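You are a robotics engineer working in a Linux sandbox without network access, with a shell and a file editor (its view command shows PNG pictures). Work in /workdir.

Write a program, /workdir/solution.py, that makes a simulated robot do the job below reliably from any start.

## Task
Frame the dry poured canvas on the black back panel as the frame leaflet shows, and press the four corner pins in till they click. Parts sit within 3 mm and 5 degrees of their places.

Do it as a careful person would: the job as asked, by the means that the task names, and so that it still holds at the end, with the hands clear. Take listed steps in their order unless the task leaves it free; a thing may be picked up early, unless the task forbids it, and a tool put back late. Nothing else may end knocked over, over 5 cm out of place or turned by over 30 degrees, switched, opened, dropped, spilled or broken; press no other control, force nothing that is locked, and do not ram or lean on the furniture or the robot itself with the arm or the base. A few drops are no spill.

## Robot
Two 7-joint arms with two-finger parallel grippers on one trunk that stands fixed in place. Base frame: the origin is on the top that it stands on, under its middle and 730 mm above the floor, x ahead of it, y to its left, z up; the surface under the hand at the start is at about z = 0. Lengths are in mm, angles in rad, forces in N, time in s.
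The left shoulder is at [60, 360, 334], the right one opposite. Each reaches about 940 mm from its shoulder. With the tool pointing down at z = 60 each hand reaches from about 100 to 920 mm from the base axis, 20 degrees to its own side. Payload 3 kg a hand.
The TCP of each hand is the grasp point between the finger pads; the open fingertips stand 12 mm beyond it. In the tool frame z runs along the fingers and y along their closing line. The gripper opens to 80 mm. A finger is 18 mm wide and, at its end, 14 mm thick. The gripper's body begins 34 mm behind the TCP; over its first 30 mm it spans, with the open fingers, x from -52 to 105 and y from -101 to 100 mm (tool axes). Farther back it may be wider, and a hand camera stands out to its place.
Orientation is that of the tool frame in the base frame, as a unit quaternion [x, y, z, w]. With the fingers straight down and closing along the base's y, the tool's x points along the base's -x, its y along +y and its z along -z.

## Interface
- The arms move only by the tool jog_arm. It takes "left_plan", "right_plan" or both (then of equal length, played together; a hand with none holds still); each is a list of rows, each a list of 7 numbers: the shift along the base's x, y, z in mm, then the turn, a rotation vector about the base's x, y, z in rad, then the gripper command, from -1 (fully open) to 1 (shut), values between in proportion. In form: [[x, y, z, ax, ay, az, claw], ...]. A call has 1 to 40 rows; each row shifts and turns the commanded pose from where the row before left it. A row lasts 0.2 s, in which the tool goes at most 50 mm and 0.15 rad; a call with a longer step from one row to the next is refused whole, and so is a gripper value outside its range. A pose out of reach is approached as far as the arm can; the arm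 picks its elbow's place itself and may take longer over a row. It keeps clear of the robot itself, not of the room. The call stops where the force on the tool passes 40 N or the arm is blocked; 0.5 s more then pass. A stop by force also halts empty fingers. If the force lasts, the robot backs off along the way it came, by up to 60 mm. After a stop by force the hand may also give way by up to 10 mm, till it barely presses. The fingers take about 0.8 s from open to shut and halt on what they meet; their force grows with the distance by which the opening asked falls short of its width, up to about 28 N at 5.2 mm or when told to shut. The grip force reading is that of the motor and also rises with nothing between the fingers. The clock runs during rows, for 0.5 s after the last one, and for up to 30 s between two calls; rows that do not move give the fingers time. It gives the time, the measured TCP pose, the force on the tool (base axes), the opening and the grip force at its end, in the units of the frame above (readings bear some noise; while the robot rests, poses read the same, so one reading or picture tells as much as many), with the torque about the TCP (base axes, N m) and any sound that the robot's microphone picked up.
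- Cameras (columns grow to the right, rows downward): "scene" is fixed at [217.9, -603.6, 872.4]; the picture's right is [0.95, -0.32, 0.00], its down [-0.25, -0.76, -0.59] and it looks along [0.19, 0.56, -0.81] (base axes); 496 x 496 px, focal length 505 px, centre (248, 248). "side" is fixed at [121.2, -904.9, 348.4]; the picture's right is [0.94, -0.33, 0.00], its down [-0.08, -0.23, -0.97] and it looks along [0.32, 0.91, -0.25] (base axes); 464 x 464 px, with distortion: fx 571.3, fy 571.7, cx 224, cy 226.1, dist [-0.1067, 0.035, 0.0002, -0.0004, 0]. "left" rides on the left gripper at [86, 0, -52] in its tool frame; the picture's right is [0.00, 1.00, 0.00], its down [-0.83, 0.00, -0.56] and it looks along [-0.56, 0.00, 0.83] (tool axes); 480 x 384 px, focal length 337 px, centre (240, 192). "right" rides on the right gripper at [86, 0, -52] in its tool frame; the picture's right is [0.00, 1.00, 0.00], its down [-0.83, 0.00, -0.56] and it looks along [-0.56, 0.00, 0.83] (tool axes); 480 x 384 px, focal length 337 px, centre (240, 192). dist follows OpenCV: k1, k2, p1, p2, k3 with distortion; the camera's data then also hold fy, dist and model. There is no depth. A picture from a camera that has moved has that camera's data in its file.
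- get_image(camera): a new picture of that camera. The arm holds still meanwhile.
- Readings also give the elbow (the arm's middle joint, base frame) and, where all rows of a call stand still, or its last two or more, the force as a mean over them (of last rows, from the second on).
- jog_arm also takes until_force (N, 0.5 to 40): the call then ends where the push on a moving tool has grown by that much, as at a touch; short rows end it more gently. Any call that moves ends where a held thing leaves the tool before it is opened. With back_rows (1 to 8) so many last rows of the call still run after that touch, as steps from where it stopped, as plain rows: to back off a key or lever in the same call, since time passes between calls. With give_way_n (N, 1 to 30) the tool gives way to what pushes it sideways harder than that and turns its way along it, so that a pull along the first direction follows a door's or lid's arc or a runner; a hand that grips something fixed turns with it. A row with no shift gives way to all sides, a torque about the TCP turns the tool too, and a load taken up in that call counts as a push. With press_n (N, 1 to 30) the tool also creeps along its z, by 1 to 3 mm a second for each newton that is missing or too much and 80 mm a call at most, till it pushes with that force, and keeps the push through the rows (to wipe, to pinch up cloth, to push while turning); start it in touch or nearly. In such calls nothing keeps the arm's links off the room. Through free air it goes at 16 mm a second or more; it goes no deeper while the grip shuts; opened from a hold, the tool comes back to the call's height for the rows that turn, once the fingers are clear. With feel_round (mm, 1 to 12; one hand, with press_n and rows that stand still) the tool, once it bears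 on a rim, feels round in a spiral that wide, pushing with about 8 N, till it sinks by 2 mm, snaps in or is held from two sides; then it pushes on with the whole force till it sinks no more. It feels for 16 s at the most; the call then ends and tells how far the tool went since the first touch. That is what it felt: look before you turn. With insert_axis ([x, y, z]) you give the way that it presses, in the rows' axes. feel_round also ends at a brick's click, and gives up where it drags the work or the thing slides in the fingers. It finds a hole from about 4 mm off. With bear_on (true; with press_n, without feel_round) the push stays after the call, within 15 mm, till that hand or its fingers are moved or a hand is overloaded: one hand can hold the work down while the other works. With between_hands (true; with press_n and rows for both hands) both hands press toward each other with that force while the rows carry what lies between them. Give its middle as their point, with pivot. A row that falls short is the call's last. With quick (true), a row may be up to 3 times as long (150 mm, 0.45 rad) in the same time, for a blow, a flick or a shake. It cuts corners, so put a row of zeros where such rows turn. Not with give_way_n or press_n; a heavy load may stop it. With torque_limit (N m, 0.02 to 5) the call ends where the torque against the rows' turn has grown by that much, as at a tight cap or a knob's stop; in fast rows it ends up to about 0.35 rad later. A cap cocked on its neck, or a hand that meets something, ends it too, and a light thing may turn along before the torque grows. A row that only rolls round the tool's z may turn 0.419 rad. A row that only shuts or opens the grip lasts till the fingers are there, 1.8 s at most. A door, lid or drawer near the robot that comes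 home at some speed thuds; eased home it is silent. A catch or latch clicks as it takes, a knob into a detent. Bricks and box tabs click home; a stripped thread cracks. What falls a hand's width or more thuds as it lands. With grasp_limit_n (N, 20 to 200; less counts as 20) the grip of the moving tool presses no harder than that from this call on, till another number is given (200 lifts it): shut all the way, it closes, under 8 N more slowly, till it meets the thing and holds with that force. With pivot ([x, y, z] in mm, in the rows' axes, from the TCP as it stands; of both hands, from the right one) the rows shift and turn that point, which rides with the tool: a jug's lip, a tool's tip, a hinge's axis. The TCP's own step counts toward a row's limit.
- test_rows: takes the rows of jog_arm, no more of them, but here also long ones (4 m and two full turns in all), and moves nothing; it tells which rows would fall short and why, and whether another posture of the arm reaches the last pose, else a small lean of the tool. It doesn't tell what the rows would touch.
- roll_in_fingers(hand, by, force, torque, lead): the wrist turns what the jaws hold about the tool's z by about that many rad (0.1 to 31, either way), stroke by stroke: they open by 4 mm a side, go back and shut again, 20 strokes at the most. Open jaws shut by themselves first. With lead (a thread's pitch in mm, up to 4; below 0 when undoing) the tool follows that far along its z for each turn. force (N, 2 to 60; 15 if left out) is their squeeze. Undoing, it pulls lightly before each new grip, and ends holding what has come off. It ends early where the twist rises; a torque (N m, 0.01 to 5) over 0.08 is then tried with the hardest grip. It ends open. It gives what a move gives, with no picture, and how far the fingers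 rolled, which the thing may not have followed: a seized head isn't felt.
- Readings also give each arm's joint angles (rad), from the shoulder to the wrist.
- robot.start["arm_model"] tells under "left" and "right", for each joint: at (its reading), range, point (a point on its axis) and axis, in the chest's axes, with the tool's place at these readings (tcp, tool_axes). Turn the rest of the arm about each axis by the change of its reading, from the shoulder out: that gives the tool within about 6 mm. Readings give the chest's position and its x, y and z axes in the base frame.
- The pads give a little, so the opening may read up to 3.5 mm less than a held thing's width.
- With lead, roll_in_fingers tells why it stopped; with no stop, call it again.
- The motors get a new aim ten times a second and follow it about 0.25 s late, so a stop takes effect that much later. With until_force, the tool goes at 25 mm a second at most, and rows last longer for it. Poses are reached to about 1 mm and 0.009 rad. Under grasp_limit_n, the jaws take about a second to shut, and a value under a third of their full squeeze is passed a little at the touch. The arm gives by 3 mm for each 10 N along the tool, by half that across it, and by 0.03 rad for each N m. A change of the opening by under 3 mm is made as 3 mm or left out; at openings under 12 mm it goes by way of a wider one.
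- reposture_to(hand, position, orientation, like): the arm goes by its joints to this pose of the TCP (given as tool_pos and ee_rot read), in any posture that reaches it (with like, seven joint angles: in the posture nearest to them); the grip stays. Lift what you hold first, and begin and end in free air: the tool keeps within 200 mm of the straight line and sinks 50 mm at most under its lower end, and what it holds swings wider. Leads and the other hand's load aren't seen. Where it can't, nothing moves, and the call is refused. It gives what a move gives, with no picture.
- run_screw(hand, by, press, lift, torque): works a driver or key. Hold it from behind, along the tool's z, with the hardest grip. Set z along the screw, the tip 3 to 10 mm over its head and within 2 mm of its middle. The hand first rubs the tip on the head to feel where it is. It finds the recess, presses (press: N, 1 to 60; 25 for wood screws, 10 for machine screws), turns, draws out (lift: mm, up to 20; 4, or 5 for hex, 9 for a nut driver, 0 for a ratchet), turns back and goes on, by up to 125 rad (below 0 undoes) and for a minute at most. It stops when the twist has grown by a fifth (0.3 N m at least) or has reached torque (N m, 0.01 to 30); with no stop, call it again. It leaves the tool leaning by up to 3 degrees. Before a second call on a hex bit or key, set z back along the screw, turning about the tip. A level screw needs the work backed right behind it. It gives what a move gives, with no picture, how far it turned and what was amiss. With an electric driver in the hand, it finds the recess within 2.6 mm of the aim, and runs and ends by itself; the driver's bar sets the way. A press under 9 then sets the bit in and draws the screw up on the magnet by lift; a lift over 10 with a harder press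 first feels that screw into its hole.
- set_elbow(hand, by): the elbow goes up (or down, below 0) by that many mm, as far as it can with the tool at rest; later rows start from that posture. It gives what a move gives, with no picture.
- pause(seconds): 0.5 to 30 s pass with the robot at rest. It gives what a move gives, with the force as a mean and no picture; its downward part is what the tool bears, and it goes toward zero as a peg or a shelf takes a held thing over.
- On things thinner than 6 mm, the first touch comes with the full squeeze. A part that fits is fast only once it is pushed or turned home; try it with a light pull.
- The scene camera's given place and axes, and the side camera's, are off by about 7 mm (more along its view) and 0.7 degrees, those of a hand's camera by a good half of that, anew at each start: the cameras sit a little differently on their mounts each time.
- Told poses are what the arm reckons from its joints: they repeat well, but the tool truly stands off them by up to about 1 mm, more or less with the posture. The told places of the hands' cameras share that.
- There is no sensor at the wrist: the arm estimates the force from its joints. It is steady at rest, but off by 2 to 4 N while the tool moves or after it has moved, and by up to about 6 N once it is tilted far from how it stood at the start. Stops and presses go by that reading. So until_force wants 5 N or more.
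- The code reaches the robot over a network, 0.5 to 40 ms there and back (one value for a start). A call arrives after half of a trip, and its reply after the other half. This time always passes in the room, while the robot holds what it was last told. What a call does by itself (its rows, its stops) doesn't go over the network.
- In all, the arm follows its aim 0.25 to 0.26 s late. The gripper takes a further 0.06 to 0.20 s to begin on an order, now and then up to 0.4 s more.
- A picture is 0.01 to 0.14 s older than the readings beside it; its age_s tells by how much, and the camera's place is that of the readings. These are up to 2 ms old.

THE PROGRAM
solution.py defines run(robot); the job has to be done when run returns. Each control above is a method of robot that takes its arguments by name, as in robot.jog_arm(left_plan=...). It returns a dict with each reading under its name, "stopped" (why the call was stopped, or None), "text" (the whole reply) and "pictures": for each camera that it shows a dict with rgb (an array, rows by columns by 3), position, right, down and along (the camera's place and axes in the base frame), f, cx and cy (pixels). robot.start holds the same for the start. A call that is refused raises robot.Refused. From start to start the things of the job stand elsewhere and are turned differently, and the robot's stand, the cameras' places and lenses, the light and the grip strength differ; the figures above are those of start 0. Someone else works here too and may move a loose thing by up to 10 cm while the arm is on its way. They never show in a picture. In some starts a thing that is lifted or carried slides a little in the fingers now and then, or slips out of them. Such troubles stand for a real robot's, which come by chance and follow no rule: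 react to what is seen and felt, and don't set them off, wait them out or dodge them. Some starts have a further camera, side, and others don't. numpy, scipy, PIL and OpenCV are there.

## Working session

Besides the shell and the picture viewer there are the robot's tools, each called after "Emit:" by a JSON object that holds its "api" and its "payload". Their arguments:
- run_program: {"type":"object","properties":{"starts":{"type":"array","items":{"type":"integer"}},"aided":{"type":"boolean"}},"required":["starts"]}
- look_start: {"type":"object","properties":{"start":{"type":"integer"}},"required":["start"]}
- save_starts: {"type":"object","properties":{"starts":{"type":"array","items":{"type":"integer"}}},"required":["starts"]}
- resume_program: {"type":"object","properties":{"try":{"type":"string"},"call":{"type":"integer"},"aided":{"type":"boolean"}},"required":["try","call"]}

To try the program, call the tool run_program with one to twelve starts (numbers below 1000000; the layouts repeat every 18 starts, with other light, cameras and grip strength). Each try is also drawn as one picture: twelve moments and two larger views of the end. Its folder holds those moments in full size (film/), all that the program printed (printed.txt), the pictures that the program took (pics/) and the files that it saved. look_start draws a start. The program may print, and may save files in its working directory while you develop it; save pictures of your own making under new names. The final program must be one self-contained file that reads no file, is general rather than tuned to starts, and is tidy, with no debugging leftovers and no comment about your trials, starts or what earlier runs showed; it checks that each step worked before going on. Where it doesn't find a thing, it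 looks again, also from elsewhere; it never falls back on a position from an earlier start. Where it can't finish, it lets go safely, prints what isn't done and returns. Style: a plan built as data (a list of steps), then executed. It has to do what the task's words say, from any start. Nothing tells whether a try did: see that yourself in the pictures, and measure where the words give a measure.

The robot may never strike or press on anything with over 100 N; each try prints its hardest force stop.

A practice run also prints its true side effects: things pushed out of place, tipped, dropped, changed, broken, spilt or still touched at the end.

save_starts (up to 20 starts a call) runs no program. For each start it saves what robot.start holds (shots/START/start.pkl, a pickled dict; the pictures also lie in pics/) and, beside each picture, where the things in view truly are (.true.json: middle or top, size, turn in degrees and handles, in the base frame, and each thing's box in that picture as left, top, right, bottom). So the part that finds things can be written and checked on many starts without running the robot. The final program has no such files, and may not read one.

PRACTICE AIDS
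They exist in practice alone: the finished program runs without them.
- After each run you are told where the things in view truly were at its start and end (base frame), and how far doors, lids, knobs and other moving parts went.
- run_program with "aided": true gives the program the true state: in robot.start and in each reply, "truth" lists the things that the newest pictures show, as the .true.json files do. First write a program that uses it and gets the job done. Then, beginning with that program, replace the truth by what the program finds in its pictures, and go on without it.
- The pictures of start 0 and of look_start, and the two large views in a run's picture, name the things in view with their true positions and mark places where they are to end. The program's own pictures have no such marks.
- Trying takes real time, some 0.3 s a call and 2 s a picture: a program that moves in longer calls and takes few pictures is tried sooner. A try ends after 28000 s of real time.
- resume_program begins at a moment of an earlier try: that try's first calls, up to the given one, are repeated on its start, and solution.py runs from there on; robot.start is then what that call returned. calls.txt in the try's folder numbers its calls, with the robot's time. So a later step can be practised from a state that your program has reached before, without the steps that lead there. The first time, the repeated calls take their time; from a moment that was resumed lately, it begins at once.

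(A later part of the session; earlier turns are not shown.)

```bash
cd /workdir; cat src/b_vision.py
```

```text
# ---------------------------------------------------------------------------------------------
# Shapes, pictures, and the fit of a shape's outline to pictures.
# ---------------------------------------------------------------------------------------------

class Shape:
    """A rigid thing: the boxes it fills, its straight edges and its round pieces along z."""

    def __init__(self, name, boxes, colour=None, long_axis=0, rounding=0.3):
        self.name, self.boxes, self.colour = name, boxes, colour
        self.long_axis, self.rounding = long_axis, rounding
        self.edges, self.lathes, self.rings = np.zeros((0, 4, 3)), [], []
        corners = np.array([apply(B, s * half) for B, half in boxes for s in (-1, 1)])
        self.size = np.ptp(corners, axis=0)
        self.core = np.concatenate([apply(B, lattice(np.maximum(half - 3, 0), max(half) / 5))
                                    for B, half in boxes])
        self.skin = skin(boxes, max(8, max(self.size) / 25))

    def add_edge(self, start, way, normal_a, normal_b, spacing):
        length = np.linalg.norm(way)
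        if length > 5:
            shares = np.linspace(1.5, length - 1.5, max(2, int(length / spacing))) / length
            rows = [(start + s * way, way / length, normal_a, normal_b) for s in shares]
            self.edges = np.concatenate([self.edges, rows])

    def add_prism(self, outline, half_width, y=0.0, spacing=4.0):
        """Adds an anticlockwise (x, z) outline that is drawn out along y."""
        corners = np.array([(x, y, z) for x, z in outline], float)
        ways = np.roll(corners, -1, 0) - corners
        normals = unit(ways[:, [2, 1, 0]] * [1, 0, -1])
        side = np.array([0, 1.0, 0])
        for k, corner in enumerate(corners):
            for s in (-side, side):
                self.add_edge(corner + half_width * s, ways[k], normals[k], s, spacing)
            if ways[k] @ normals[k - 1] < 0:
                self.add_edge(corner - half_width * side, 2 * half_width * side, normals[k - 1],
                              normals[k], spacing if half_width > 20 else spacing / 2)
        return self

    def add_blocks(self, boxes, spacing=4.0):
        for B, (a, b, c) in boxes:
            x, y, z = B[:3, 3]
            self.add_prism([(x - a, z - c), (x + a, z - c), (x + a, z + c), (x - a, z + c)], b, y, spacing)
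        return self

    def outline(self, eye):
        """Points on the edges that face the eye, and the edges' directions, in the own frame."""
        at, way, normal_a, normal_b = self.edges.transpose(1, 0, 2)
        sight = unit(eye - at)
        seen = np.maximum((sight * normal_a).sum(1), (sight * normal_b).sum(1)) > 0.03
        pieces = [(at[seen], way[seen])]
        pieces += [piece for lathe in self.lathes for piece in lathe_outline(eye, *lathe)]
        for centre, radius, facing in self.rings:
            if unit(eye - centre)[2] * facing > 0.4:
                out, along = circle(12)
                pieces.append((centre + radius * out, along))
        at, way = (np.concatenate(column) for column in zip(*pieces))
        seen = ~hidden(eye, at, self.boxes, -self.rounding)
        return at[seen], way[seen]


def lattice(half, spacing):
    """Points that fill a box about the origin."""
    lines = [np.linspace(-h, h, math.ceil(2 * h / spacing) + 1) for h in half]
    return np.stack(np.meshgrid(*lines), -1).reshape(-1, len(half))


def skin(boxes, spacing):
    """Points on the faces of the boxes."""
    clouds = []
    for B, half in boxes:
        points = lattice(half, spacing)
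        clouds.append(apply(B, points[(abs(points) > half - 1e-6).any(1)]))
    return np.concatenate(clouds)


def circle(count):
    a = np.arange(count) * 2 * np.pi / count
    return np.c_[np.cos(a), np.sin(a), 0 * a], np.c_[-np.sin(a), np.cos(a), 0 * a]


def lathe_outline(eye, foot, profile, spacing=1.5):
    """The outline of a round piece, given from below as (radius, height) pairs."""
    eye = eye - foot
    away, bearing = math.hypot(eye[0], eye[1]), math.atan2(eye[1], eye[0])
    profile = np.array(profile, float)
    ways = np.diff(profile, axis=0)
    normals = unit(ways[:, ::-1] * [1, -1])
    for (r, z), way, normal in zip(profile, ways, normals):
        length = np.linalg.norm(way)
        if normal[0] > 0.5 and length > 1.5:
            cosine = (normal[0] * r + normal[1] * (z - eye[2])) / (normal[0] * max(away, 1e-6))
            if abs(cosine) < 0.98:
                count = max(2, int(length / spacing))
                radius, height = (np.outer((np.arange(count) + 0.5) / count, way) + (r, z)).T
                for a in (bearing - math.acos(cosine), bearing + math.acos(cosine)):
                    out = np.array([math.cos(a), math.sin(a), 0])
                    yield (foot + np.outer(radius, out) + np.outer(height, UP),
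                           np.tile((way[0] * out + way[1] * UP) / length, (count, 1)))
    for k in range(1, len(ways)):
        r, z = profile[k]
        if ways[k] @ normals[k - 1] < 0:
            out, along = circle(max(12, int(2 * np.pi * r / spacing)))
            sight = unit(eye - r * out - z * UP)
            before, after = ((sight * (n[0] * out + n[1] * UP)).sum(1) for n in normals[k - 1:k + 1])
            rim = before * after < 0
            yield foot + r * out[rim] + z * UP, along[rim]


def tints(rgb):
    """The logarithms of red and of blue over green."""
    return np.log((rgb[..., [0, 2]] + 3) / (rgb[..., 1:2] + 3))


# Each colour is told by its tints, taken against those of the wooden board, and its lightness.

def white(red, blue, light):
    return ramp(np.hypot(red + 0.09, (blue - 0.2) / 2), 0.09, 0.05) * ramp(light, 0.3, 0.5)


def brown(red, blue, light):
    return ramp(red + 0.45 * blue, 0.03, 0.08) * ramp(blue, 0.25, 0.15) * ramp(light, 0.05, 0.12)


def brass(red, blue, light):
    return ramp(red + 0.45 * blue, -0.025, -0.08) * ramp(red, -0.06, -0.01) * ramp(light, 0.05, 0.12)


def painted(red, blue, light):
    return np.maximum(ramp(blue, 0.3, 0.45), ramp(red, -0.18, -0.28)) * ramp(light, 0.1, 0.2)


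def black(red, blue, light):
    return ramp(light, 0.75, 0.55)


class View:
    """A picture with the pose of its camera (x right, y down, z along the view)."""

    def __init__(self, picture, lens, blinds):
        self.rgb = np.asarray(picture["rgb"])[..., :3].astype(np.float32)
        self.smooth = cv2.GaussianBlur(self.rgb, (0, 0), 0.7)
        axes = np.array([picture["right"], picture["down"], picture["along"]], float).T
        self.told = pose(Rotation.from_matrix(axes).as_matrix(), picture["position"])
        self.f, self.centre = picture["f"], np.array([picture["cx"], picture["cy"]]) - 0.5
        self.size = np.array(self.rgb.shape[1::-1])
        self.lens, self.blinds, self.layers = lens, list(blinds), {}

    @property
    def camera(self):
        return self.told @ self.lens.error

    @property
    def eye(self):
        return self.camera[:3, 3]

    def mask(self, colour):
        """How surely each pixel has that colour."""
        if colour not in self.layers:
            red, blue = np.moveaxis(tints(self.smooth) - self.lens.board_tints, -1, 0)
            grey = self.smooth.mean(2)
            self.layers[colour] = colour(red, blue, grey / np.percentile(grey, 70)).astype(np.float32)
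        return self.layers[colour]

    def slopes(self, colour):
        """The picture's gradients. Brass shines, so its edges are taken from its yellowness."""
        key = "yellowness" if colour is brass else "rgb"
        if key not in self.layers:
            image = self.smooth
            if colour is brass:
                yellowness = np.clip(1 - (image[..., 2] + 4) / (image[..., 0] + 4), 0, 0.8)
                image = np.dstack([200 * yellowness, 0.3 * image.mean(2), 20 * self.mask(brass)])
            self.layers[key] = [cv2.Scharr(image, -1, dx, 1 - dx, scale=1 / 32) for dx in (1, 0)]
        return self.layers[key]

    def project(self, points):
        local = apply(inverse(self.camera), points)
        return self.f * local[..., :2] / np.maximum(local[..., 2:], 1) + self.centre

    def shows(self, points, boxes=()):
        pixels = self.project(points)
        seen = ((pixels >= 3) & (pixels <= self.size - 4)).all(1)
        seen[seen] = ~hidden(self.eye, points[seen], self.blinds + list(boxes))
        return seen

    def drawn(self, shape, T, boxes=()):
        """The visible outline of a shape at pose T: points, their pixels and normals in the
        picture, and which of them lie on lengthwise edges."""
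        at, way = shape.outline(apply(inverse(T), self.eye))
        at = apply(T, at)
        seen = self.shows(at, boxes)
        at, way = at[seen], way[seen]
        pixels = self.project(at)
        normals = unit(self.project(at + 0.1 * way @ T[:3, :3].T) - pixels)[:, ::-1] * [1, -1]
        return at, pixels, normals, abs(way[:, shape.long_axis]) > 0.99

    def nearest_edges(self, pixels, normals, reach, colour):
        """How far along each normal the best edge lies, in pixels, and how strong it is."""
        steps = np.arange(-math.ceil(2 * reach) - 1, math.ceil(2 * reach) + 2) / 2
        alongs = normals[:, ::-1] * [1, -1]
        grid = (pixels[:, None, None] + steps[:, None, None] * normals[:, None, None]
                + np.array([-1.2, 0, 1.2])[:, None] * alongs[:, None, None]).reshape(len(pixels), -1, 2)
        gx, gy = (sampled(g, grid).reshape(len(pixels), -1, 3, 3).mean(2) for g in self.slopes(colour))
        nx, ny = normals.T[:, :, None, None]
        strength = np.linalg.norm(gx * nx + gy * ny, axis=2)
        skew = np.linalg.norm(gy * nx - gx * ny, axis=2)[:, 1:-1]
        low, mid, high = strength[:, :-2], strength[:, 1:-1], strength[:, 2:]
        clean = np.where((mid >= low) & (mid > high), np.maximum(mid - skew, 0), 0)
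        best = (np.sqrt(clean) * np.exp(-0.5 * (steps[1:-1] / reach) ** 2)).argmax(1)
        low, mid, high, clean = (a[np.arange(len(pixels)), best] for a in (low, mid, high, clean))
        fine = (low - high) / np.minimum(low - 2 * mid + high, -1e-6) / 4
        return steps[1:-1][best] + np.clip(fine, -0.25, 0.25), clean

    def edge_equations(self, shape, T, reach, boxes=(), drift=(0, 0)):
        """Outline points, their pixels per mm of shift, their misfits with weights, their normals
        and which of them lie on lengthwise edges, with the outline moved by drift pixels."""
        at, pixels, normals, lengthwise = self.drawn(shape, T, boxes)
        if not len(at):
            return at, at, np.zeros(0), np.zeros(0), normals, lengthwise
        misfit, strength = self.nearest_edges(pixels + drift, normals, reach, shape.colour)
        local = apply(inverse(self.camera), at)
        depth = local[:, 2:]
        slope = np.c_[normals, -(normals * local[:, :2]).sum(1, keepdims=True) / depth] * self.f / depth
        weight = ramp(strength, 1, 7) / (1 + (misfit / (0.3 * reach)) ** 2)
        return at, slope @ self.camera[:3, :3].T, misfit, weight, normals, lengthwise


def sampled(image, pixels):
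    """An image's values at a grid of pixels."""
    return cv2.remap(image, pixels.astype(np.float32), None, cv2.INTER_LINEAR,
                     borderMode=cv2.BORDER_REPLICATE)


def motion_rows(at, slope, T):
    """Pixels per unit of a twist in the frame T."""
    local = slope @ T[:3, :3]
    return np.c_[local, np.cross(apply(inverse(T), at), local)]


def stiffness(spread):
    return 1 / (np.array(spread, float) * [1, 1, 1, *[np.pi / 180] * 3] + 1e-6) ** 2


def colour_share(shape, T, views, boxes=()):
    """How much of a shape at pose T has its colour in the views, and how much of it they show."""
    core, values = apply(T, shape.core), []
    shown = np.zeros(len(core), bool)
    for view in views:
        seen = view.shows(core, boxes)
        shown |= seen
        if seen.any():
            values += list(sampled(view.mask(shape.colour), view.project(core[seen])[None])[0])
    return (float(np.mean(values)) if values else 0.0), float(shown.mean())


def footing(shape, T, floor):
    """How far a shape hovers over the floor (below 0: sinks into it), and the point that tells."""
    points = apply(T, shape.skin)
    over_low, over_high = (points[:, 2] - floor.under(points, margin) for margin in (-2, 2))
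    k = over_low.argmin() if over_low.min() < 0 else over_high.argmin()
    return min(over_low.min(), max(over_high.min(), 0)), points[k]


def fit(shape, T, views, spread, boxes=(), reaches=(6, 4, 3, 2, 1.5), floor=None):
    """Moves a shape onto the edges in the views, and onto the floor if one is given. Spread is the
    doubt about T along its own axes, in mm and degrees; the views may disagree by a pixel or two.
    Gives a score from 0 to 1 for how well the views bear it out, and the pose."""
    first, drifts = T, np.zeros((len(views), 2))
    prior = np.r_[stiffness(spread), np.full(drifts.size, 5.0 if len(views) > 1 else 1e6)]
    for reach in reaches:
        found = [view.edge_equations(shape, T, reach, boxes, drift) for view, drift in zip(views, drifts)]
        at, slope, misfit, weight, normals, lengthwise = zip(*found)
        at, slope, misfit, weight, lengthwise = map(np.concatenate, (at, slope, misfit, weight, lengthwise))
        if len(at) < 12:
            return 0.0, T
        rows = np.c_[motion_rows(at, slope, T), block_diag(*normals)]
        normal = rows.T * weight @ rows + np.diag(prior)
        pull = rows.T @ (weight * misfit) - prior * np.r_[untwist(inverse(first) @ T), drifts.ravel()]
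        if floor:
            gap, point = footing(shape, T, floor)
            (row,) = motion_rows(point[None], UP[None], T)
            normal[:6, :6] += 6 * np.outer(row, row)
            pull[:6] -= 6 * row * gap
        step = np.linalg.solve(normal, pull)
        T, drifts = T @ twist(step[:6]), drifts + step[6:].reshape(-1, 2)
    on_edge = (abs(misfit) < 1) & (weight > 0.08)
    score = math.sqrt(math.prod((on_edge[k].sum() + 1) / (k.sum() + 4) for k in (lengthwise, ~lengthwise)))
    if shape.colour:
        score *= ramp(colour_share(shape, T, views, boxes)[0], 0.1, 0.4 if shape.colour is painted else 0.75)
    if floor:
        score *= ramp(abs(footing(shape, T, floor)[0]), 10, 1.5)
    return float(score), T


def best_fit(guesses, views, spread, boxes=(), reaches=(8, 5, 3), floor=None):
    """Tries (shape, pose) guesses and refines the likeliest. Gives (score, pose, shape)."""
    tried = sorted(((*fit(shape, T, views, spread, boxes, reaches, floor), shape) for shape, T in guesses),
                   key=lambda t: -t[0])
    return max(((*fit(shape, T, views, spread, boxes, floor=floor), shape) for _, T, shape in tried[:3]),
               key=lambda t: t[0])


def rectangles(views, colour, size, z, cell, count, boxes=()):
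    """Looks for level rectangles of one colour at about height z. Gives their poses, best first."""
    eyes = np.array([view.eye for view in views])
    axes = np.array([view.camera[:3, 2] for view in views])
    aims = eyes[:, :2] + axes[:, :2] * (z - eyes[:, 2:]) / np.minimum(axes[:, 2:], -0.5)
    middle = (aims.min(0) + aims.max(0)) / 2
    half = int((np.linalg.norm(aims - middle, axis=1) + 0.85 * (eyes[:, 2] - z)).max() / cell)
    flat = lattice((half, half), 1).reshape(2 * half + 1, -1, 2) * cell + middle
    ground = np.dstack([flat, np.full(flat.shape[:2], z)])
    sums = np.zeros((*flat.shape[:2], 4), np.float32)
    for view in views:
        pixels = view.project(ground)
        coarse = view.shows(ground[::3, ::3].reshape(-1, 3), boxes).reshape(len(ground[::3]), -1)
        seen = np.kron(coarse, np.ones((3, 3), bool))[:len(flat), :len(flat)]
        image = sampled(view.smooth, pixels)
        gx, gy = (cv2.Scharr(image, -1, dx, 1 - dx, scale=1 / 32) for dx in (1, 0))
        energy = (gx * gx + gy * gy).sum(2) + 30
        sums += seen[..., None] * np.dstack([(gy * gy - gx * gx).sum(2) / energy, -2 * (gx * gy).sum(2) / energy,
                                             sampled(view.mask(colour), pixels), np.ones_like(energy)])
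    features = sums[..., :3] / np.maximum(sums[..., 3:], 1)
    length, width = (int(s / cell / 2) for s in size)
    best = np.zeros((*flat.shape[:2], 2), np.float32)
    for yaw in np.arange(0, 90 if length == width else 180, 500 / size[0]):
        spin = cv2.getRotationMatrix2D((half, half), yaw, 1)
        cosine, sine, filled = cv2.split(cv2.warpAffine(features, spin, features.shape[:2]))
        along = cosine * math.cos(math.radians(2 * yaw)) + sine * math.sin(math.radians(2 * yaw))
        sides = cv2.blur(cv2.dilate(np.maximum(along, 0), np.ones((3, 1))), (2 * length + 1, 1))
        ends = cv2.blur(cv2.dilate(np.maximum(-along, 0), np.ones((1, 5))), (1, 2 * width + 1))
        score = (np.sqrt(np.maximum(np.roll(sides, width, 0) * np.roll(sides, -width, 0), 0))
                 * (0.6 + np.roll(ends, length, 1) + np.roll(ends, -length, 1))
                 * cv2.blur(filled, (2 * length + 1, 2 * width - 1)) ** 2)
        score = cv2.warpAffine(score, spin, score.shape, flags=cv2.WARP_INVERSE_MAP)
        better = score > best[..., 0]
        best[better, 0], best[better, 1] = score[better], yaw
    found = []
    while len(found) < count and best[..., 0].max() > 0.03:
        peak = np.unravel_index(best[..., 0].argmax(), flat.shape[:2])
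        found.append(shift(*ground[peak]) @ turn("z", best[peak][1]))
        near = (abs(apply(inverse(found[-1]), ground)[..., :2]) < np.multiply(size, 0.3) + (0, 4)).all(2)
        best[near] = 0
    return found
```

```bash
cd /workdir; cat src/d_find.py
```

```text
# ---------------------------------------------------------------------------------------------
# Finding things in pictures.
# ---------------------------------------------------------------------------------------------

class Lens:
    """How a hand's camera sits off its told pose, and the tints it gives the wooden board."""

    def __init__(self):
        self.error, self.board_tints = np.eye(4), np.zeros(2)


class Part:
    def __init__(self, shape, T):
        self.shape, self.T, self.seated = shape, T, False

    @property
    def place(self):
        return self.T[:3, 3]

    @property
    def boxes(self):
        return placed(self.T, self.shape.boxes)


LEVEL = (20, 20, 0, 0, 0, 5)
FREE = (8, 8, 8, 12, 12, 12)
SEARCHED = np.array([(-310, 270), (-480, 480)])


def within(point, ranges):
    return ((ranges[:, 0] < point) & (point < ranges[:, 1])).all()


def find_panel(view):
    """The bench's frame, roughly, or None if the picture does not show the back panel."""
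    guesses = [(PANEL, shift(*T[:2, 3]) @ turn("z", (heading(T[:3, 0]) + 45) % 90 - 45))
               for T in rectangles([view], black, (200, 200), PANEL_TOP, 3, 3)]
    if guesses:
        score, T, _ = best_fit(guesses, [view], (20, 20, 5, 1, 1, 5))
        if score > 0.45:
            return shift(*T[:2, 3]) @ turn("z", heading(T[:3, 0]))
    return None


def calibrate(views, bench):
    """Finds the panel's pose and the cameras' mounting errors together, from views of the panel.
    Gives the bench's frame and how well the worst view bears it out."""
    lenses = list(dict.fromkeys(view.lens for view in views))
    spreads = [(40, 40, 40, 6, 6, 6)] * len(lenses) + [(1e3, 1e3, 0, 0, 0, 100)]
    prior = np.diag(np.concatenate([stiffness(spread) for spread in spreads]))
    for reach in (30, 24, 18, 14, 10, 7, 5, 4, 3, 2, 2, 1.5):
        normal, pull = prior * (reach / 2) ** 2, np.zeros(len(prior))
        for view in views:
            at, slope, misfit, weight, *_ = view.edge_equations(
                SLAB if reach > 6 else PANEL, bench, reach, placed(bench, STOPS))
            rows, k = np.zeros((len(at), len(prior))), 6 * lenses.index(view.lens)
            rows[:, k:k + 6], rows[:, -6:] = -motion_rows(at, slope, view.camera), motion_rows(at, slope, bench)
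            normal += rows.T * weight @ rows
            pull += rows.T @ (weight * misfit)
        steps = np.linalg.solve(normal, pull).reshape(-1, 6)
        for lens, step in zip(lenses, steps):
            lens.error = lens.error @ twist(step)
        bench = bench @ twist(steps[-1])
    wood = apply(bench, [(x, y, BOARD_TOP) for x in (-135, -120, 120, 135) for y in range(-100, 101, 10)])
    for lens in lenses:
        colours = [sampled(view.smooth, view.project(wood)[None])[0][view.shows(wood)]
                   for view in views if view.lens is lens]
        lens.board_tints = np.median(tints(np.concatenate(colours)), 0)
    return bench, min(fit(PANEL, bench, [view], (1, 1, 0, 0, 0, 0.3), placed(bench, STOPS), (2, 1.5))[0]
                      for view in views)


def find_leaflet(views, bench):
    """The leaflet's pose beyond the board, or None."""
    guesses = sorted((bench @ shift(x, y) for x in range(145, 260, 6) for y in range(-160, 161, 7)),
                     key=lambda T: -math.prod(colour_share(LEAFLET, T, views)))
    score, T, _ = best_fit([(LEAFLET, T) for T in guesses[:8]], views, LEVEL)
    return T if score > 0.4 else None


def moved_to_height(T, eye, z):
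    """The pose at height z that looks like T from the eye."""
    return pose(T[:3, :3], eye + (T[:3, 3] - eye) * (z - eye[2]) / (T[2, 3] - eye[2]))


def lying_bars(shapes, top, eye, floor):
    """The ways in which bars may lie if their upper face looks like the rectangle at top."""
    length = shapes[0].size[0]
    outline = apply(top, np.c_[lattice((length / 2, 10), 10), np.zeros(3 * (math.ceil(length / 10) + 1))])
    low, high = np.percentile(floor.under(outline), [15, 85])
    stances = [(high, np.eye(4))]
    if high - low > 4:
        stances += [(low, np.eye(4))] + [((low + high) / 2 + 2, turn("x", 13 * s)) for s in BOTH]
    for shape, (foot, lean) in itertools.product(shapes, stances):
        for roll in (0, 90, -90):
            if roll == 0 or (lean[2, 2] == 1 and shape is not UPPER_RAIL):
                height = shape.size[2] if roll == 0 else shape.size[1]
                T = moved_to_height(top, eye, foot + height) @ lean @ shift(z=-height / 2) @ turn("x", roll)
                yield from ((shape, T @ shift(x)) for x in ((0,) if shape is not LOWER_RAIL else (-18, 0, 18)))


def lying_pins(top, eye, floor):
    """The ways in which a pin may lie if it looks like the rectangle at top."""
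    floors = floor.under(apply(top, [(-20, 0, 0), (0, 0, 0), (20, 0, 0)]))
    low, high = floors.min(), min(floors.max(), floors.min() + 12)
    stances = [(low + 5, 83)]
    if high - low > 4:
        stances += [(high + 5, 83), (high, 65), (high + 1, 103), (high + 5, 117)]
    for (z, tilt), yaw in itertools.product(stances, (0, 180)):
        yield PIN, moved_to_height(top, eye, z) @ turn("z", yaw) @ turn("y", tilt)


def overlap(a, b):
    """How much of the one part's core lies within the other part."""
    core = apply(a.T, a.shape.core)
    return np.mean(np.any([(abs(apply(inverse(B), core)) < half + 2).all(1) for B, half in b.boxes], 0))


def settled(guesses, views, boxes, floor):
    """The best fit of the guesses, also tried farther along its length, as (score, part)."""
    _, T, shape = best_fit(guesses, views, FREE, boxes, floor=floor)
    along = 0.5 * np.eye(3)[shape.long_axis] * math.sqrt(shape.size[shape.long_axis])
    guesses = [(shape, T @ shift(*k * along)) for k in range(-3, 4)]
    if shape is PIN:
        guesses += [(PIN, T @ turn("y", 180))]
    score, T, _ = best_fit(guesses, views, FREE, boxes, (5, 3), floor)
    return score, Part(shape, upright(shape, T))


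def upright(shape, T):
    """The same pose of a pin, spun so that its y axis is level and its x axis points down."""
    if shape is not PIN or abs(T[2, 2]) > 0.999:
        return T
    across = unit(np.cross(UP, T[:3, 2]))
    return pose(np.c_[np.cross(across, T[:3, 2]), across, T[:3, 2]], T[:3, 3])


def sighted(shapes, count, views, bench, boxes, floor, known=()):
    """Up to count things in the views that look like these like-coloured shapes and are not
    among the known parts, as (score, part) pairs, best first."""
    shape = shapes[0]
    if shape is PIN:
        ranked = [[(top, view) for top in rectangles([view], brass, (46, 6), 15, 1, count + 3, boxes)] for view in views]
        tops = [top for rank in itertools.zip_longest(*ranked) for top in rank if top]
    else:
        z = 58 if shape is CANVAS else 7 + shape.size[2]
        tops = [(top, min(views, key=lambda view: np.linalg.norm(view.eye - top[:3, 3])))
                for top in rectangles(views, shape.colour, shape.size[:2], z, 2, 2 * count + 6, boxes)]
    found = []
    if shape is PIN:
        standing = [fit(PIN, bench @ socket, views, (1, 1, 1, 1, 1, 0), boxes) for socket in HOLDER_SOCKETS]
        found = distinct([(score, Part(PIN, T)) for score, T in standing], known)
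    for top, view in tops:
        sure = [part for score, part in found if score > 0.68]
        if len(sure) >= count:
            break
        if (not within(apply(inverse(bench), top[:3, 3])[:2], SEARCHED)
                or hidden(view.eye, top[None, :3, 3], [b for part in [*sure, *known] for b in part.boxes], 3)[0]):
            continue
        if shape is PIN:
            guesses = lying_pins(top, view.eye, floor)
        elif shape is CANVAS:
            guesses = [(CANVAS, moved_to_height(top, view.eye, z) @ shift(z=-8.5)) for z in (59, 47, 32)]
        else:
            guesses = lying_bars(shapes, top, view.eye, floor)
        spine = apply(top, np.outer(np.linspace(-0.4, 0.4, 7), (shape.size[shape.long_axis], 0, 0)))
        near = sorted(views, key=lambda v: np.linalg.norm(v.eye - top[:3, 3]))
        near = [v for v in near if v.shows(spine).sum() > 2][:3]
        if near:
            found = distinct([*found, settled(list(guesses), near, boxes, floor)], known)
    return found[:count]


def distinct(found, known):
    """The best of those (score, part) pairs that claim the same place."""
    kept = []
    for score, part in sorted(found, key=lambda f: -f[0]):
        if score > 0.3 and not any(overlap(part, other) > 0.25 for other in [*known, *(p for _, p in kept)]):
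            kept.append((score, part))
    return kept
```

```bash
cd /workdir; cat src/e_arm.py src/f_room.py
```

```text
# ---------------------------------------------------------------------------------------------
# The arms.
# ---------------------------------------------------------------------------------------------

class Trouble(Exception):
    """Something did not go as planned."""


class Chain:
    """An arm's joints: where a posture puts them, and which upright posture gives a tool pose."""

    def __init__(self, model, chest):
        self.points, self.axes = np.array(model["point"]) + chest, unit(np.array(model["axis"]))
        self.at, self.sense = np.array(model["at"]), model["axis"][0][2]
        self.low, self.high = np.array(model["range"]).T + [[0.09], [-0.09]]
        self.tool = pose(np.array(model["tool_axes"]).T, np.add(model["tcp"], chest))
        self.shoulder = self.points[0]

    def forward(self, angles):
        """The tool's poses, the joints' points and their axes for many postures."""
        R, place = np.tile(np.eye(3), (len(angles), 1, 1)), np.zeros((len(angles), 3))
        points, axes = [], []
        for point, axis, angle in zip(self.points, self.axes, (angles - self.at).T[..., None, None]):
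            points.append(R @ point + place)
            axes.append(R @ axis)
            K = np.cross(np.eye(3), axis)
            R = R @ (np.eye(3) + np.sin(angle) * K + (1 - np.cos(angle)) * (K @ K))
            place = points[-1] - R @ point
        return poses_of(R, place) @ self.tool, np.stack(points, 1), np.stack(axes, 1)

    def bearing(self, poses):
        away = poses[..., :3, 3] - 200 * poses[..., :3, 2] - self.shoulder
        return np.arctan2(away[..., 1], away[..., 0])

    def solve(self, poses):
        """Postures with the elbow up for many tool poses, and which of them reach their pose."""
        angles = np.tile([0, 0.3, 0, 2.2, 0, 0.7, 0], (len(poses), 1))
        angles[:, 0] = self.sense * self.bearing(poses)
        middle = (self.low[6] + self.high[6]) / 2
        roll = angles[:, 0] - self.sense * yaw_and_lean(poses)[0]
        angles[:, 6] = middle + np.radians(wrapped(np.degrees(roll - middle)))
        upright = np.array([0, 0, 25.0, 0, 0, 0, 0])
        for _ in range(24):
            tools, points, axes = self.forward(angles)
            spin = Rotation.from_matrix(poses[:, :3, :3] @ tools[:, :3, :3].transpose(0, 2, 1)).as_rotvec()
            error = np.c_[poses[:, :3, 3] - tools[:, :3, 3], 200 * spin]
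            slopes = np.concatenate([np.cross(axes, tools[:, None, :3, 3] - points), 200 * axes], 2)
            excess = angles - np.clip(angles, self.low, self.high)
            bound = 1e6 * (excess != 0)
            normal = slopes @ slopes.transpose(0, 2, 1) + (bound + upright + 30)[:, None] * np.eye(7)
            pull = slopes @ error[..., None] - (bound * excess + upright * angles)[..., None]
            step = np.linalg.solve(normal, pull)[..., 0]
            angles += step / np.maximum(abs(step).max(1, keepdims=True) / 0.35, 1)
        plain = (abs(angles[:, 2]) < 0.4) & (abs(angles[:, 4]) < 0.7 + 2 * np.clip(angles[:, 5], 0, 0.7))
        return angles, plain & (abs(error).max(1) < 0.7) & (abs(excess).max(1) < 0.01)


def poses_of(rotations, places):
    T = np.tile(np.eye(4), (len(rotations), 1, 1))
    T[:, :3, :3], T[:, :3, 3] = rotations, places
    return T


def yaw_and_lean(poses):
    """Splits tool poses into a turn about the vertical and then a lean off it (rad)."""
    along = poses[:, :3, 2]
    lean = unit(np.cross(-UP, along)) * np.arccos(np.clip(-along[:, 2:], -1, 1))
    back = -Rotation.from_rotvec(-lean).apply(np.array(poses[:, :3, 0]))
    return np.arctan2(back[:, 1], back[:, 0]), lean


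def tool_pose(place, yaw=0.0, pitch=0.0):
    """At yaw 0 the camera is on the robot's side of the fingers; pitch leans the hand off it."""
    return shift(*place) @ turn("z", yaw) @ turn("y", pitch) @ DOWN


def looking_at(target, distance, yaw, pitch):
    """The tool pose that has the target in the middle of its camera's picture."""
    T = tool_pose(target, yaw, pitch)
    return T @ shift(*-CAMERA_PLACE - distance * turn("y", -CAMERA_LEAN)[:3, 2])


class Arm:
    """One arm with its gripper and camera. Aim is the pose it was last told to hold."""

    def __init__(self, robot, readings, name, side):
        self.robot, self.readings, self.name, self.side = robot, readings, name, side
        self.chain = Chain(readings["arm_model"][name], np.array(readings["chest position"]))
        self.rest = tool_pose((530, 400 * side, 400))
        self.lens, self.aim, self.gap = Lens(), self.T, FULL_OPENING
        self.load, self.hold = None, None

    def reading(self, key):
        return np.array(self.readings[f"{self.name}_{key}"], float)

    @property
    def T(self):
        return pose(Rotation.from_quat(self.reading("ee_rot")).as_matrix(), self.reading("tool_pos"))

    @property
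    def opening(self):
        return float(self.reading("gripper_width"))

    def look(self):
        picture = self.robot.get_image(camera=self.name)["pictures"][self.name]
        return View(picture, self.lens, finger_blinds(self.T, self.opening))

    def move(self, *poses, speed=35, **options):
        return drive({self: poses}, speed, **options)

    def touch(self, goal, force, speed=2):
        """Moves towards the goal till something pushes back. Tells whether something did."""
        return self.move(goal, speed=speed, until_force=force)

    def set_gap(self, gap):
        self.gap = gap
        self.move(*[self.aim] * 3)

    def reaches(self, *poses):
        """Whether the robot says that it can go through these poses from where it is."""
        rows = rows_through({self: poses}, 150, 0.6)[self]
        return len(rows) <= MOST_ROWS and "fall short" not in self.robot.test_rows(**{f"{self.name}_plan": rows})["text"]

    def straighten(self):
        """Brings the elbow back up over the arm where it has wandered. For free air only."""
        (angles,), (reached,) = self.chain.solve(self.aim[None])
        if reached and abs(angles - self.reading("joint angles")).max() > 0.3:
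            try:
                self.readings.update(self.robot.reposture_to(
                    hand=self.name, position=self.aim[:3, 3].tolist(), like=angles.tolist(),
                    orientation=Rotation.from_matrix(self.aim[:3, :3]).as_quat().tolist()))
            except self.robot.Refused:
                return
            self.aim = self.T


MOST_ROWS = 40


def rows_through(paths, speed, spin=0.13):
    """Rows that take each arm through its poses, in step, at so many mm and rad a row."""
    rows, last = {arm: [] for arm in paths}, [arm.aim for arm in paths]
    for poses in zip(*paths.values()):
        steps = np.array([step_between(A, B) for A, B in zip(last, poses)])
        count = int((np.linalg.norm(steps.reshape(-1, 2, 3), axis=2) / (speed, spin)).max()) + 1
        for arm, step in zip(paths, steps):
            rows[arm] += [[*(step / count).tolist(), 1 - 2 * arm.gap / FULL_OPENING]] * count
        last = poses
    return rows


def drive(paths, speed, **options):
    """Takes one arm or both through their poses. Tells whether a touch that was asked for ended
    the move; any other stop, or falling short, is trouble."""
    rows, first = rows_through(paths, speed, min(0.13, 0.01 * speed)), next(iter(paths))
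    for k in range(0, len(rows[first]), MOST_ROWS):
        reply = first.robot.jog_arm(**{f"{arm.name}_plan": rows[arm][k:k + MOST_ROWS] for arm in paths}, **options)
        first.readings.update(reply)
        if reply["stopped"]:
            break
    misses = {arm: step_between(poses[-1], arm.T) for arm, poses in paths.items()}
    short = any(np.linalg.norm(miss[:3]) > 8 or np.linalg.norm(miss[3:]) > 0.08 for miss in misses.values())
    for arm, miss in misses.items():
        free = not options and np.linalg.norm(miss[:3]) < 1.5 and arm.gap > 0
        arm.aim = arm.T if reply["stopped"] or short else stepped(paths[arm][-1], 0.2 * free * miss)
    if reply["stopped"] and "until_force" in options:
        return True
    if reply["stopped"] or short and "press_n" not in options:
        raise Trouble(f"the {first.name} arm stopped short ({reply['stopped'] or 'out of reach'})")
    return False


# ---------------------------------------------------------------------------------------------
# Keeping clear of things.
# ---------------------------------------------------------------------------------------------

class Relief:
    """The height of whatever stands on the table, on a grid of 1 mm."""

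    CORNER, CELLS = np.array([-100, -750]), np.array([850, 1550])

    def __init__(self, boxes, under=None):
        self.heights = under.heights.copy() if under else np.zeros(self.CELLS, np.float32)
        self.wider = {0: self.heights}
        for B, half in boxes:
            reach = abs(B[:2, :3]) @ half
            (x0, y0), (x1, y1) = self.cells(B[:2, 3] - reach), self.cells(B[:2, 3] + reach) + 1
            x, y = np.ogrid[x0:x1, y0:y1]
            x, y = x + (self.CORNER[0] - B[0, 3]), y + (self.CORNER[1] - B[1, 3])
            top, bottom = np.inf, -np.inf
            for (a, b, c), h in zip(B[:3, :3].T, half):
                c = math.copysign(max(abs(c), 1e-6), c)
                middle = -(a * x + b * y) / c
                top, bottom = np.minimum(top, middle + h / abs(c)), np.maximum(bottom, middle - h / abs(c))
            window = self.heights[x0:x1, y0:y1]
            window[:] = np.maximum(window, np.where(top >= bottom, top + B[2, 3], 0))

    def cells(self, points):
        return np.clip(np.rint(points[..., :2] - self.CORNER), 0, self.CELLS - 1).astype(np.intp)

    def widened(self, margin):
        """The heights with everything made wider by the margin (below 0: narrower)."""
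        if margin not in self.wider:
            step = min(margin, 4)
            disc = np.hypot(*np.ogrid[-abs(step):abs(step) + 1, -abs(step):abs(step) + 1]) <= abs(step) + 0.3
            spread = cv2.dilate if margin > 0 else cv2.erode
            self.wider[margin] = spread(self.widened(margin - step), disc.astype(np.uint8))
        return self.wider[margin]

    def under(self, points, margin=0):
        return self.widened(margin)[tuple(np.moveaxis(self.cells(points), -1, 0))]

    def headroom(self, clouds, *margins):
        """How far each cloud of points stays above everything, widened by each of the margins."""
        cells = self.cells(clouds)
        cells = cells[..., 0] * self.CELLS[1] + cells[..., 1]
        return [(clouds[..., 2] - self.widened(margin).ravel()[cells]).min(-1) for margin in margins]


def clouds_at(poses, points):
    return points @ poses[:, :3, :3].transpose(0, 2, 1) + poses[:, None, :3, 3]


HAND_SKIN = skin(HAND_BOXES, 14)
OPEN_HAND_SKIN = np.concatenate([HAND_SKIN, skin(finger_boxes(0, FULL_OPENING), 12)])
UNDERSIDE = np.concatenate([[-UP], circle(8)[0], unit(circle(8)[0] - UP)])


def link_clouds(chain, angles):
    """Points under the wrist and the forearm in many postures."""
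    _, points, axes = chain.forward(angles)
    wrist, forearm, across = points[:, 4], points[:, 3] - points[:, 4], axes[:, 5]
    centres = [wrist + 60 * s * across for s in (-1, 0, 1)] + [wrist + 0.5 * forearm, wrist + 0.8 * forearm]
    centres += [wrist + 0.25 * forearm + 45 * s * across for s in BOTH]
    return (np.stack(centres, 1)[:, :, None] + 58 * UNDERSIDE).reshape(len(angles), -1, 3)


def tightness(relief, clouds, least, comfortable):
    """What it costs to be so near to things, given two (sideways, downward) margins in mm."""
    near, far = relief.headroom(clouds, least[0], comfortable[0])
    return np.where(near < least[1], np.inf, ramp(near, comfortable[1], least[1]) + ramp(far, least[1], -2))


def reach_cost(arm, poses, relief):
    """What it costs the arm to hold these poses; infinite where it cannot, or its links touch."""
    angles, reached = arm.chain.solve(poses)
    slack = np.minimum(angles - arm.chain.low, arm.chain.high - angles)[:, [3, 5, 6]].min(1)
    cost = ramp(slack, 0.15, 0) + tightness(relief, link_clouds(arm.chain, angles), (4, 4), (20, 20))
    return np.where(reached, cost + 2 * ramp(angles[:, 3], 1.2, 0.5), np.inf)


def route(arm, goal, relief, start=None):
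    """Poses that lead up from the start, over everything with room to spare, and down to the goal."""
    ends = np.array([arm.aim if start is None else start, goal])
    angles, _ = arm.chain.solve(ends)
    if start is None:
        angles[0] = arm.reading("joint angles")
    yaws, leans = yaw_and_lean(ends)
    swing = np.diff(arm.chain.bearing(ends)) - arm.chain.sense * np.diff(angles[:, 6])
    yaws[1] += 2 * np.pi * np.round((swing - np.diff(yaws)) / (2 * np.pi))[0]
    shares = np.linspace(0, 1, 3 + int(max(np.linalg.norm(np.diff(ends[:, :3, 3], axis=0)) / 30, np.ptp(yaws) / 0.12)))
    yaw, lean, place = (pair[0] + np.multiply.outer(shares, pair[1] - pair[0]) for pair in (yaws, leans, ends[:, :3, 3]))
    spins = Rotation.from_rotvec(lean) * Rotation.from_rotvec(np.outer(yaw, UP))
    poses = poses_of(spins.as_matrix() @ DOWN[:3, :3], place)
    away = place[:, :2] - arm.chain.shoulder[:2]
    radii = np.linalg.norm(away, axis=1)
    least = np.minimum(np.interp(shares, (0, 1), radii[[0, -1]]), 320)
    poses[:, :2, 3] += unit(away) * np.maximum(least - radii, 0)[:, None]
    points = OPEN_HAND_SKIN
    if arm.load:
        points = np.concatenate([points, skin(placed(arm.hold, arm.load.shape.boxes), 10)])
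    rise = 22 - relief.headroom(clouds_at(poses, points), 12)[0]
    if rise.max() > 0:
        poses[:, 2, 3] = np.maximum(poses[:, 2, 3], (poses[:, 2, 3] + rise)[rise > 0].max())
    return [poses[0], *poses, poses[-1], goal]
```

```bash
cd /workdir; cat src/g_shop.py exp/rec.py exp/s2.py dev.py show.py; cat /tmp/t1.py /tmp/lay.py
```

```text
# ---------------------------------------------------------------------------------------------
# The workshop: the arms, what is known of the bench, and looking about.
# ---------------------------------------------------------------------------------------------

class Shop:
    def __init__(self, robot):
        self.robot, self.readings = robot, dict(robot.start)
        self.arms = [Arm(robot, self.readings, name, side) for name, side in (("right", -1), ("left", 1))]
        self.right, self.left = self.arms
        self.bench, self.scenery, self.parts = None, [], []
        self.ground = Relief([box((0, 750), (-750, 800), (0, 120)), box((480, 750), (-750, 800), (0, 270))])

    def furnish(self, leaflet_boxes):
        """Builds the relief of all that stays where it is."""
        columns = [box((-r, r), (-0.42 * r, 0.42 * r), (0, top), shift(*arm.chain.shoulder[:2]) @ turn("z", a))
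                   for arm in self.arms for r, top in COLUMN for a in range(0, 180, 45)]
        self.scenery = placed(self.bench, FIXTURES + PEG_BOXES) + leaflet_boxes + columns + [POLE]
        self.ground = Relief(self.scenery + placed(self.bench, LAUNDRY + WALLS))

    def boxes(self, *but):
        """The boxes of the parts that no hand holds, but for some."""
        skipped = [*but, *(arm.load for arm in self.arms)]
        return [b for part in self.parts if part not in skipped for b in part.boxes]

    def relief(self, *but):
        return Relief(self.boxes(*but), self.ground)

    def go(self, arm, goal):
        """Takes a hand to a pose by way of free air, the other one being out of the way."""
        for other in self.arms:
            if other is not arm and not other.load:
                self.park(other)
        self.travel(arm, goal)

    def travel(self, arm, goal):
        arm.move(*route(arm, goal, self.relief()), speed=30 if arm.load else 45)
        if self.relief().headroom(clouds_at(goal[None], OPEN_HAND_SKIN), 40)[0] > 70:
            arm.straighten()

    def park(self, arm):
        if np.linalg.norm(step_between(arm.aim, arm.rest)) > 10:
            self.travel(arm, arm.rest)

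    def look(self, arm, T):
        self.go(arm, T)
        return arm.look()

    def nearer_arm(self, place):
        return min(self.arms, key=lambda arm: np.linalg.norm(place - arm.chain.shoulder))

    def missing(self, shapes):
        return sum(len(SEATS[shape]) for shape in shapes) - sum(part.shape in shapes for part in self.parts)

    def sight_parts(self, views):
        """Adds whatever the views show of the parts that are missing."""
        for shapes in LOOKALIKES:
            if self.missing(shapes):
                boxes = self.scenery + placed(self.bench, LAUNDRY) + self.boxes()
                found = sighted(shapes, self.missing(shapes), views, self.bench, boxes, self.relief(), self.parts)
                for score, part in found:
                    if score > SURE and self.missing([part.shape]):
                        self.parts.append(part)


SURE = 0.55
LOOKALIKES = [[CANVAS], [LOWER_RAIL, UPPER_RAIL], [SPACER], [PIN]]
OVERVIEWS = [(330, 20), (330, -160), (330, 180), (440, 0)]
PANEL_VIEWS = [(50, 20), (0, -5), (0, 34), (-100, 10)]


def survey(shop):
    """Finds the panel, the leaflet and the loose parts, and how the hands' cameras are mounted."""
    for x, y in OVERVIEWS:
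        overview = shop.look(shop.right, looking_at((x, y, 0), 440, 0, CAMERA_LEAN))
        shop.bench = find_panel(overview)
        if shop.bench is not None:
            break
    else:
        raise Trouble("the back panel is not in sight")
    shop.furnish(placed(shop.bench, BEYOND_BOARD))
    of_panel, of_leaflet, of_board = [], [], [overview]
    for arm in shop.arms:
        middle = apply(shop.bench, (0, 0, PANEL_TOP))
        of_panel += [shop.look(arm, looking_at(middle, 240, yaw * arm.side, pitch)) for yaw, pitch in PANEL_VIEWS]
        of_leaflet.append(shop.look(arm, tool_pose(apply(shop.bench, (40, 70 * arm.side, 320)))))
        of_board += [shop.look(arm, looking_at(apply(shop.bench, (0, y * arm.side, 0)), 345, -90 * arm.side, 34))
                     for y in (100, 230, 355)]
    bench, agreement = calibrate(of_panel, shop.bench)
    if agreement < 0.4:
        raise Trouble("the pictures of the back panel do not agree")
    shop.bench = fit(BOARD, bench, of_board, (0, 0, 0, 0, 0, 1), placed(bench, PANEL.boxes))[1]
    leaflet = find_leaflet(of_leaflet, shop.bench)
    shop.furnish(placed(shop.bench, BEYOND_BOARD) if leaflet is None else placed(leaflet, LEAFLET.boxes))
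    shop.sight_parts(of_board + of_leaflet)


import pickle, time, traceback, sys
class Rec:
    """dev only: logs every call, keeps every picture"""
    def __init__(s, robot):
        s.r=robot; s.start=robot.start; s.Refused=robot.Refused; s.st=dict(robot.start); s.views=[]; s.n=0; s.log=open('log.txt','w'); s.t0=time.time()
        global REC; REC=s
    def p(s,*a): print(f'[{s.n}]',*a,file=s.log,flush=True)
    def who(s):
        f=sys._getframe(2); names=[]
        while f and f.f_code.co_name not in('run','real_run'):
            if f.f_code.co_name not in('drive','move','<listcomp>','<lambda>','<genexpr>','<dictcomp>'): names.append(f.f_code.co_name)
            f=f.f_back
        return '/'.join(names[::-1])
    def __getattr__(s,name):
        def call(**k):
            s.n+=1; who=s.who()
            try: r=getattr(s.r,name)(**k)
            except s.Refused as e: s.p(name,who,'REFUSED',e); raise
            if name=='get_image':
                h=k['camera']; pic=dict(r['pictures'][h]); pic['rgb']=np.asarray(pic['rgb'],np.uint8)
                s.views.append(dict(tag=who,n=s.n,hand=h,pic=pic,state={a:b for a,b in s.st.items() if a not in('text','pictures','truth','arm_model')},truth=r.get('truth')))
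                s.p('picture',len(s.views)-1,who,h)
            elif name=='test_rows': s.p('test',who,r['text'][:300].replace('\n',' '))
            else:
                s.st.update(r); hs=[h for h in('left','right') if h+'_plan' in k or k.get('hand')==h]
                snd=[l for l in r['text'].split('\n') if 'sound' in l.lower() or 'click' in l or 'thud' in l]
                f=lambda v,d=1:' '.join(f'{x:.{d}f}' for x in v)
                s.p(name[:3],who,{a:b for a,b in k.items() if a in('until_force','press_n','feel_round')} or '','t=%.0f'%r['t'],*[f"{h[0].upper()}{len(k.get(h+'_plan',[]))} p({f(r[h+'_tool_pos'])}) F({f(r[h+'_contact_force'])}) w{r[h+'_gripper_width']} q({f(r[h+'_joint angles'],1)}) e({f(r[h+'_elbow'],0)})" for h in hs],r['stopped'] or '',*snd)
            return r
        return call
    def save(s,**k): pickle.dump(dict(views=s.views,start=s.start,**k),open('out.pkl','wb'))
def note(*a): REC.p('#',*a)
np.set_printoptions(precision=1,suppress=True,linewidth=200)
def run(robot):
    R=Rec(robot); shop=Shop(R)
    try:
        survey(shop)
        tr=list({(t['name'],*t['centre']):t for v in R.views for t in v['truth']}.values())
        print(len(shop.parts),[round(min(np.linalg.norm(p.place-t['centre']) for t in tr),1).item() for p in shop.parts])
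    except Exception:
        print(traceback.format_exc())
    R.save(bench=shop.bench,scenery=shop.scenery,parts=[(p.shape.name,p.T) for p in shop.parts])
import pickle, glob, sys, os, time
for f in sorted(glob.glob('/workdir/src/[a-y]_*.py')):
    exec(compile(open(f).read(), f, 'exec'))
from PIL import Image
np.set_printoptions(precision=1,suppress=True,linewidth=200)
def overlay(view, items, scale=2, crop=None, boxes=()):
    im=cv2.resize(view.rgb.astype(np.uint8),None,fx=scale,fy=scale,interpolation=cv2.INTER_CUBIC)
    allp=[]
    for shape,T in items:
        at,px,n,_=view.drawn(shape,T,boxes); allp.append(px)
        for p in px: cv2.circle(im,tuple(np.round(((p+0.5)*scale-0.5)*16).astype(int)),12,(0,255,255),-1,cv2.LINE_AA,4)
    if crop is not None:
        c=np.concatenate(allp); c=(c.min(0)+c.max(0))/2*scale if len(c) else view.centre*scale
        im=cv2.getRectSubPix(im,crop,tuple(map(float,c)))
    return im[::-1,::-1]
def sheet(ims,out,cols):
    h=max(i.shape[0] for i in ims); w=max(i.shape[1] for i in ims)
    W=np.zeros((h*((len(ims)+cols-1)//cols),w*cols,3),np.uint8)
    for j,i in enumerate(ims): W[j//cols*h:j//cols*h+i.shape[0],j%cols*w:j%cols*w+i.shape[1]]=i
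    Image.fromarray(W).save(out)
def load(run):
    D=pickle.load(open(run+'/out.pkl','rb')); V=[]; L={'left':Lens(),'right':Lens()}
    for v in D['views']:
        h=v['hand']; s=v['state']; T=pose(Rotation.from_quat(s[h+'_ee_rot']).as_matrix(),s[h+'_tool_pos'])
        w=View(v['pic'],L[h],finger_blinds(T,s[h+'_gripper_width'])); w.tool=T; w.tag=v['tag']; w.truth=v['truth']; w.state=s; w.hand=h; V.append(w)
    return V
def truths(V):
    return list({(t['name'],*t['centre']):t for v in V for t in v.truth}.values())
NAMES={'spacer':'canvas spacer','lower rail':'lower frame rail','upper rail':'upper frame rail','pin':'corner pin','canvas':'dry poured canvas'}
import sys,pickle,glob,numpy as np
from PIL import Image
d=sorted(glob.glob('runs/*/'))[-1] if sys.argv[1]=='-' else sys.argv[1]
V=[v for v in pickle.load(open(d+'/out.pkl','rb'))['views'] if v['tag'] in sys.argv[4:] or len(sys.argv)<5]
cols=int(sys.argv[2]); s=float(sys.argv[3]); w,h=int(480*s),int(384*s)
W=Image.new('RGB',(cols*w,h*((len(V)+cols-1)//cols)))
for j,v in enumerate(V): W.paste(Image.fromarray(np.asarray(v['pic']['rgb'])[::-1,::-1]).resize((w,h),Image.LANCZOS),(j%cols*w,j//cols*h))
W.save('v/a.png')
exec(open('/workdir/dev.py').read())
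kinds={'S':([SPACER],2),'R':([LOWER_RAIL,UPPER_RAIL],4),'C':([CANVAS],1),'P':([PIN],4)}
for run in sorted(glob.glob('runs/007_*')+glob.glob('runs/016_*'))[int(sys.argv[1])::2]:
    V=load(run); Tr=truths(V)
    B,q=calibrate([v for v in V if v.tag=='cal'],find_panel(V[0]))
    tl=[t for t in Tr if 'leaflet' in t['name']][0]
    L=shift(*tl['centre'][:2])@turn('z',tl['yaw']+90)@shift(-102)
    S=[v for v in V if v.tag in('first','survey','leaflet')]
    boxes=placed(B,FIXTURES+LAUNDRY)+placed(L,LEAFLET.boxes)
    out=[]
    for k in 'CRSP':
        t0=time.time(); found=sighted(*kinds[k],S,B,boxes,Relief(boxes+placed(B,PEG_BOXES))); names=[NAMES[s.name] for s in kinds[k][0]]
        T=[t for t in Tr if t['name'] in names]; used=set()
        for sc,p in found:
            j=min(range(len(T)),key=lambda j:np.linalg.norm(p.place-T[j]['centre'])); d=np.linalg.norm(p.place-T[j]['centre'])
            ok=d<3 and T[j]['name']==NAMES[p.shape.name]
            out.append('%s%.2f%s'%(k,sc,('dup' if j in used else '/%.1f'%d) if ok else '!(%d)'%d))
            if d<12: used.add(j)
            boxes=boxes+p.boxes*(k!='P')
        out+= ['MISS%s'%(np.array(T[j]['centre'])-B[:3,3]) for j in range(len(T)) if j not in used]; out.append('%.0fs'%(time.time()-t0))
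    print(run[-3:],' '.join(out))
import json,glob
short={'canvas spacer':'S','lower frame rail':'Lo','upper frame rail':'Up','corner pin':'p','frame leaflet':'leaf','framing board':'B','back panel':'B'}
for n in range(18):
    seen={}
    for f in glob.glob(f'shots/{n}/pics/*.true.json')+glob.glob(f'shots/{n+18}/pics/*.true.json')+glob.glob(f'shots/{n+36}/pics/*.true.json'):
        for t in json.load(open(f))['things']:
            if t['name'] in short: seen[(short[t['name']],*map(int,t['centre']))]=(int(t['yaw']),t.get('tilt',0))
    B=([k for k in seen if k[0]=='B']+[('B',0,0)])[0]
    print(f'L{n} P={B[1:3]}',' '.join(f"{k[0]}({k[1]-B[1]},{k[2]-B[2]},{k[3]};{v[0]}{'/'+str(v[1]) if v[1] else ''})" for k,v in sorted(seen.items()) if k[0]!='B'))
```

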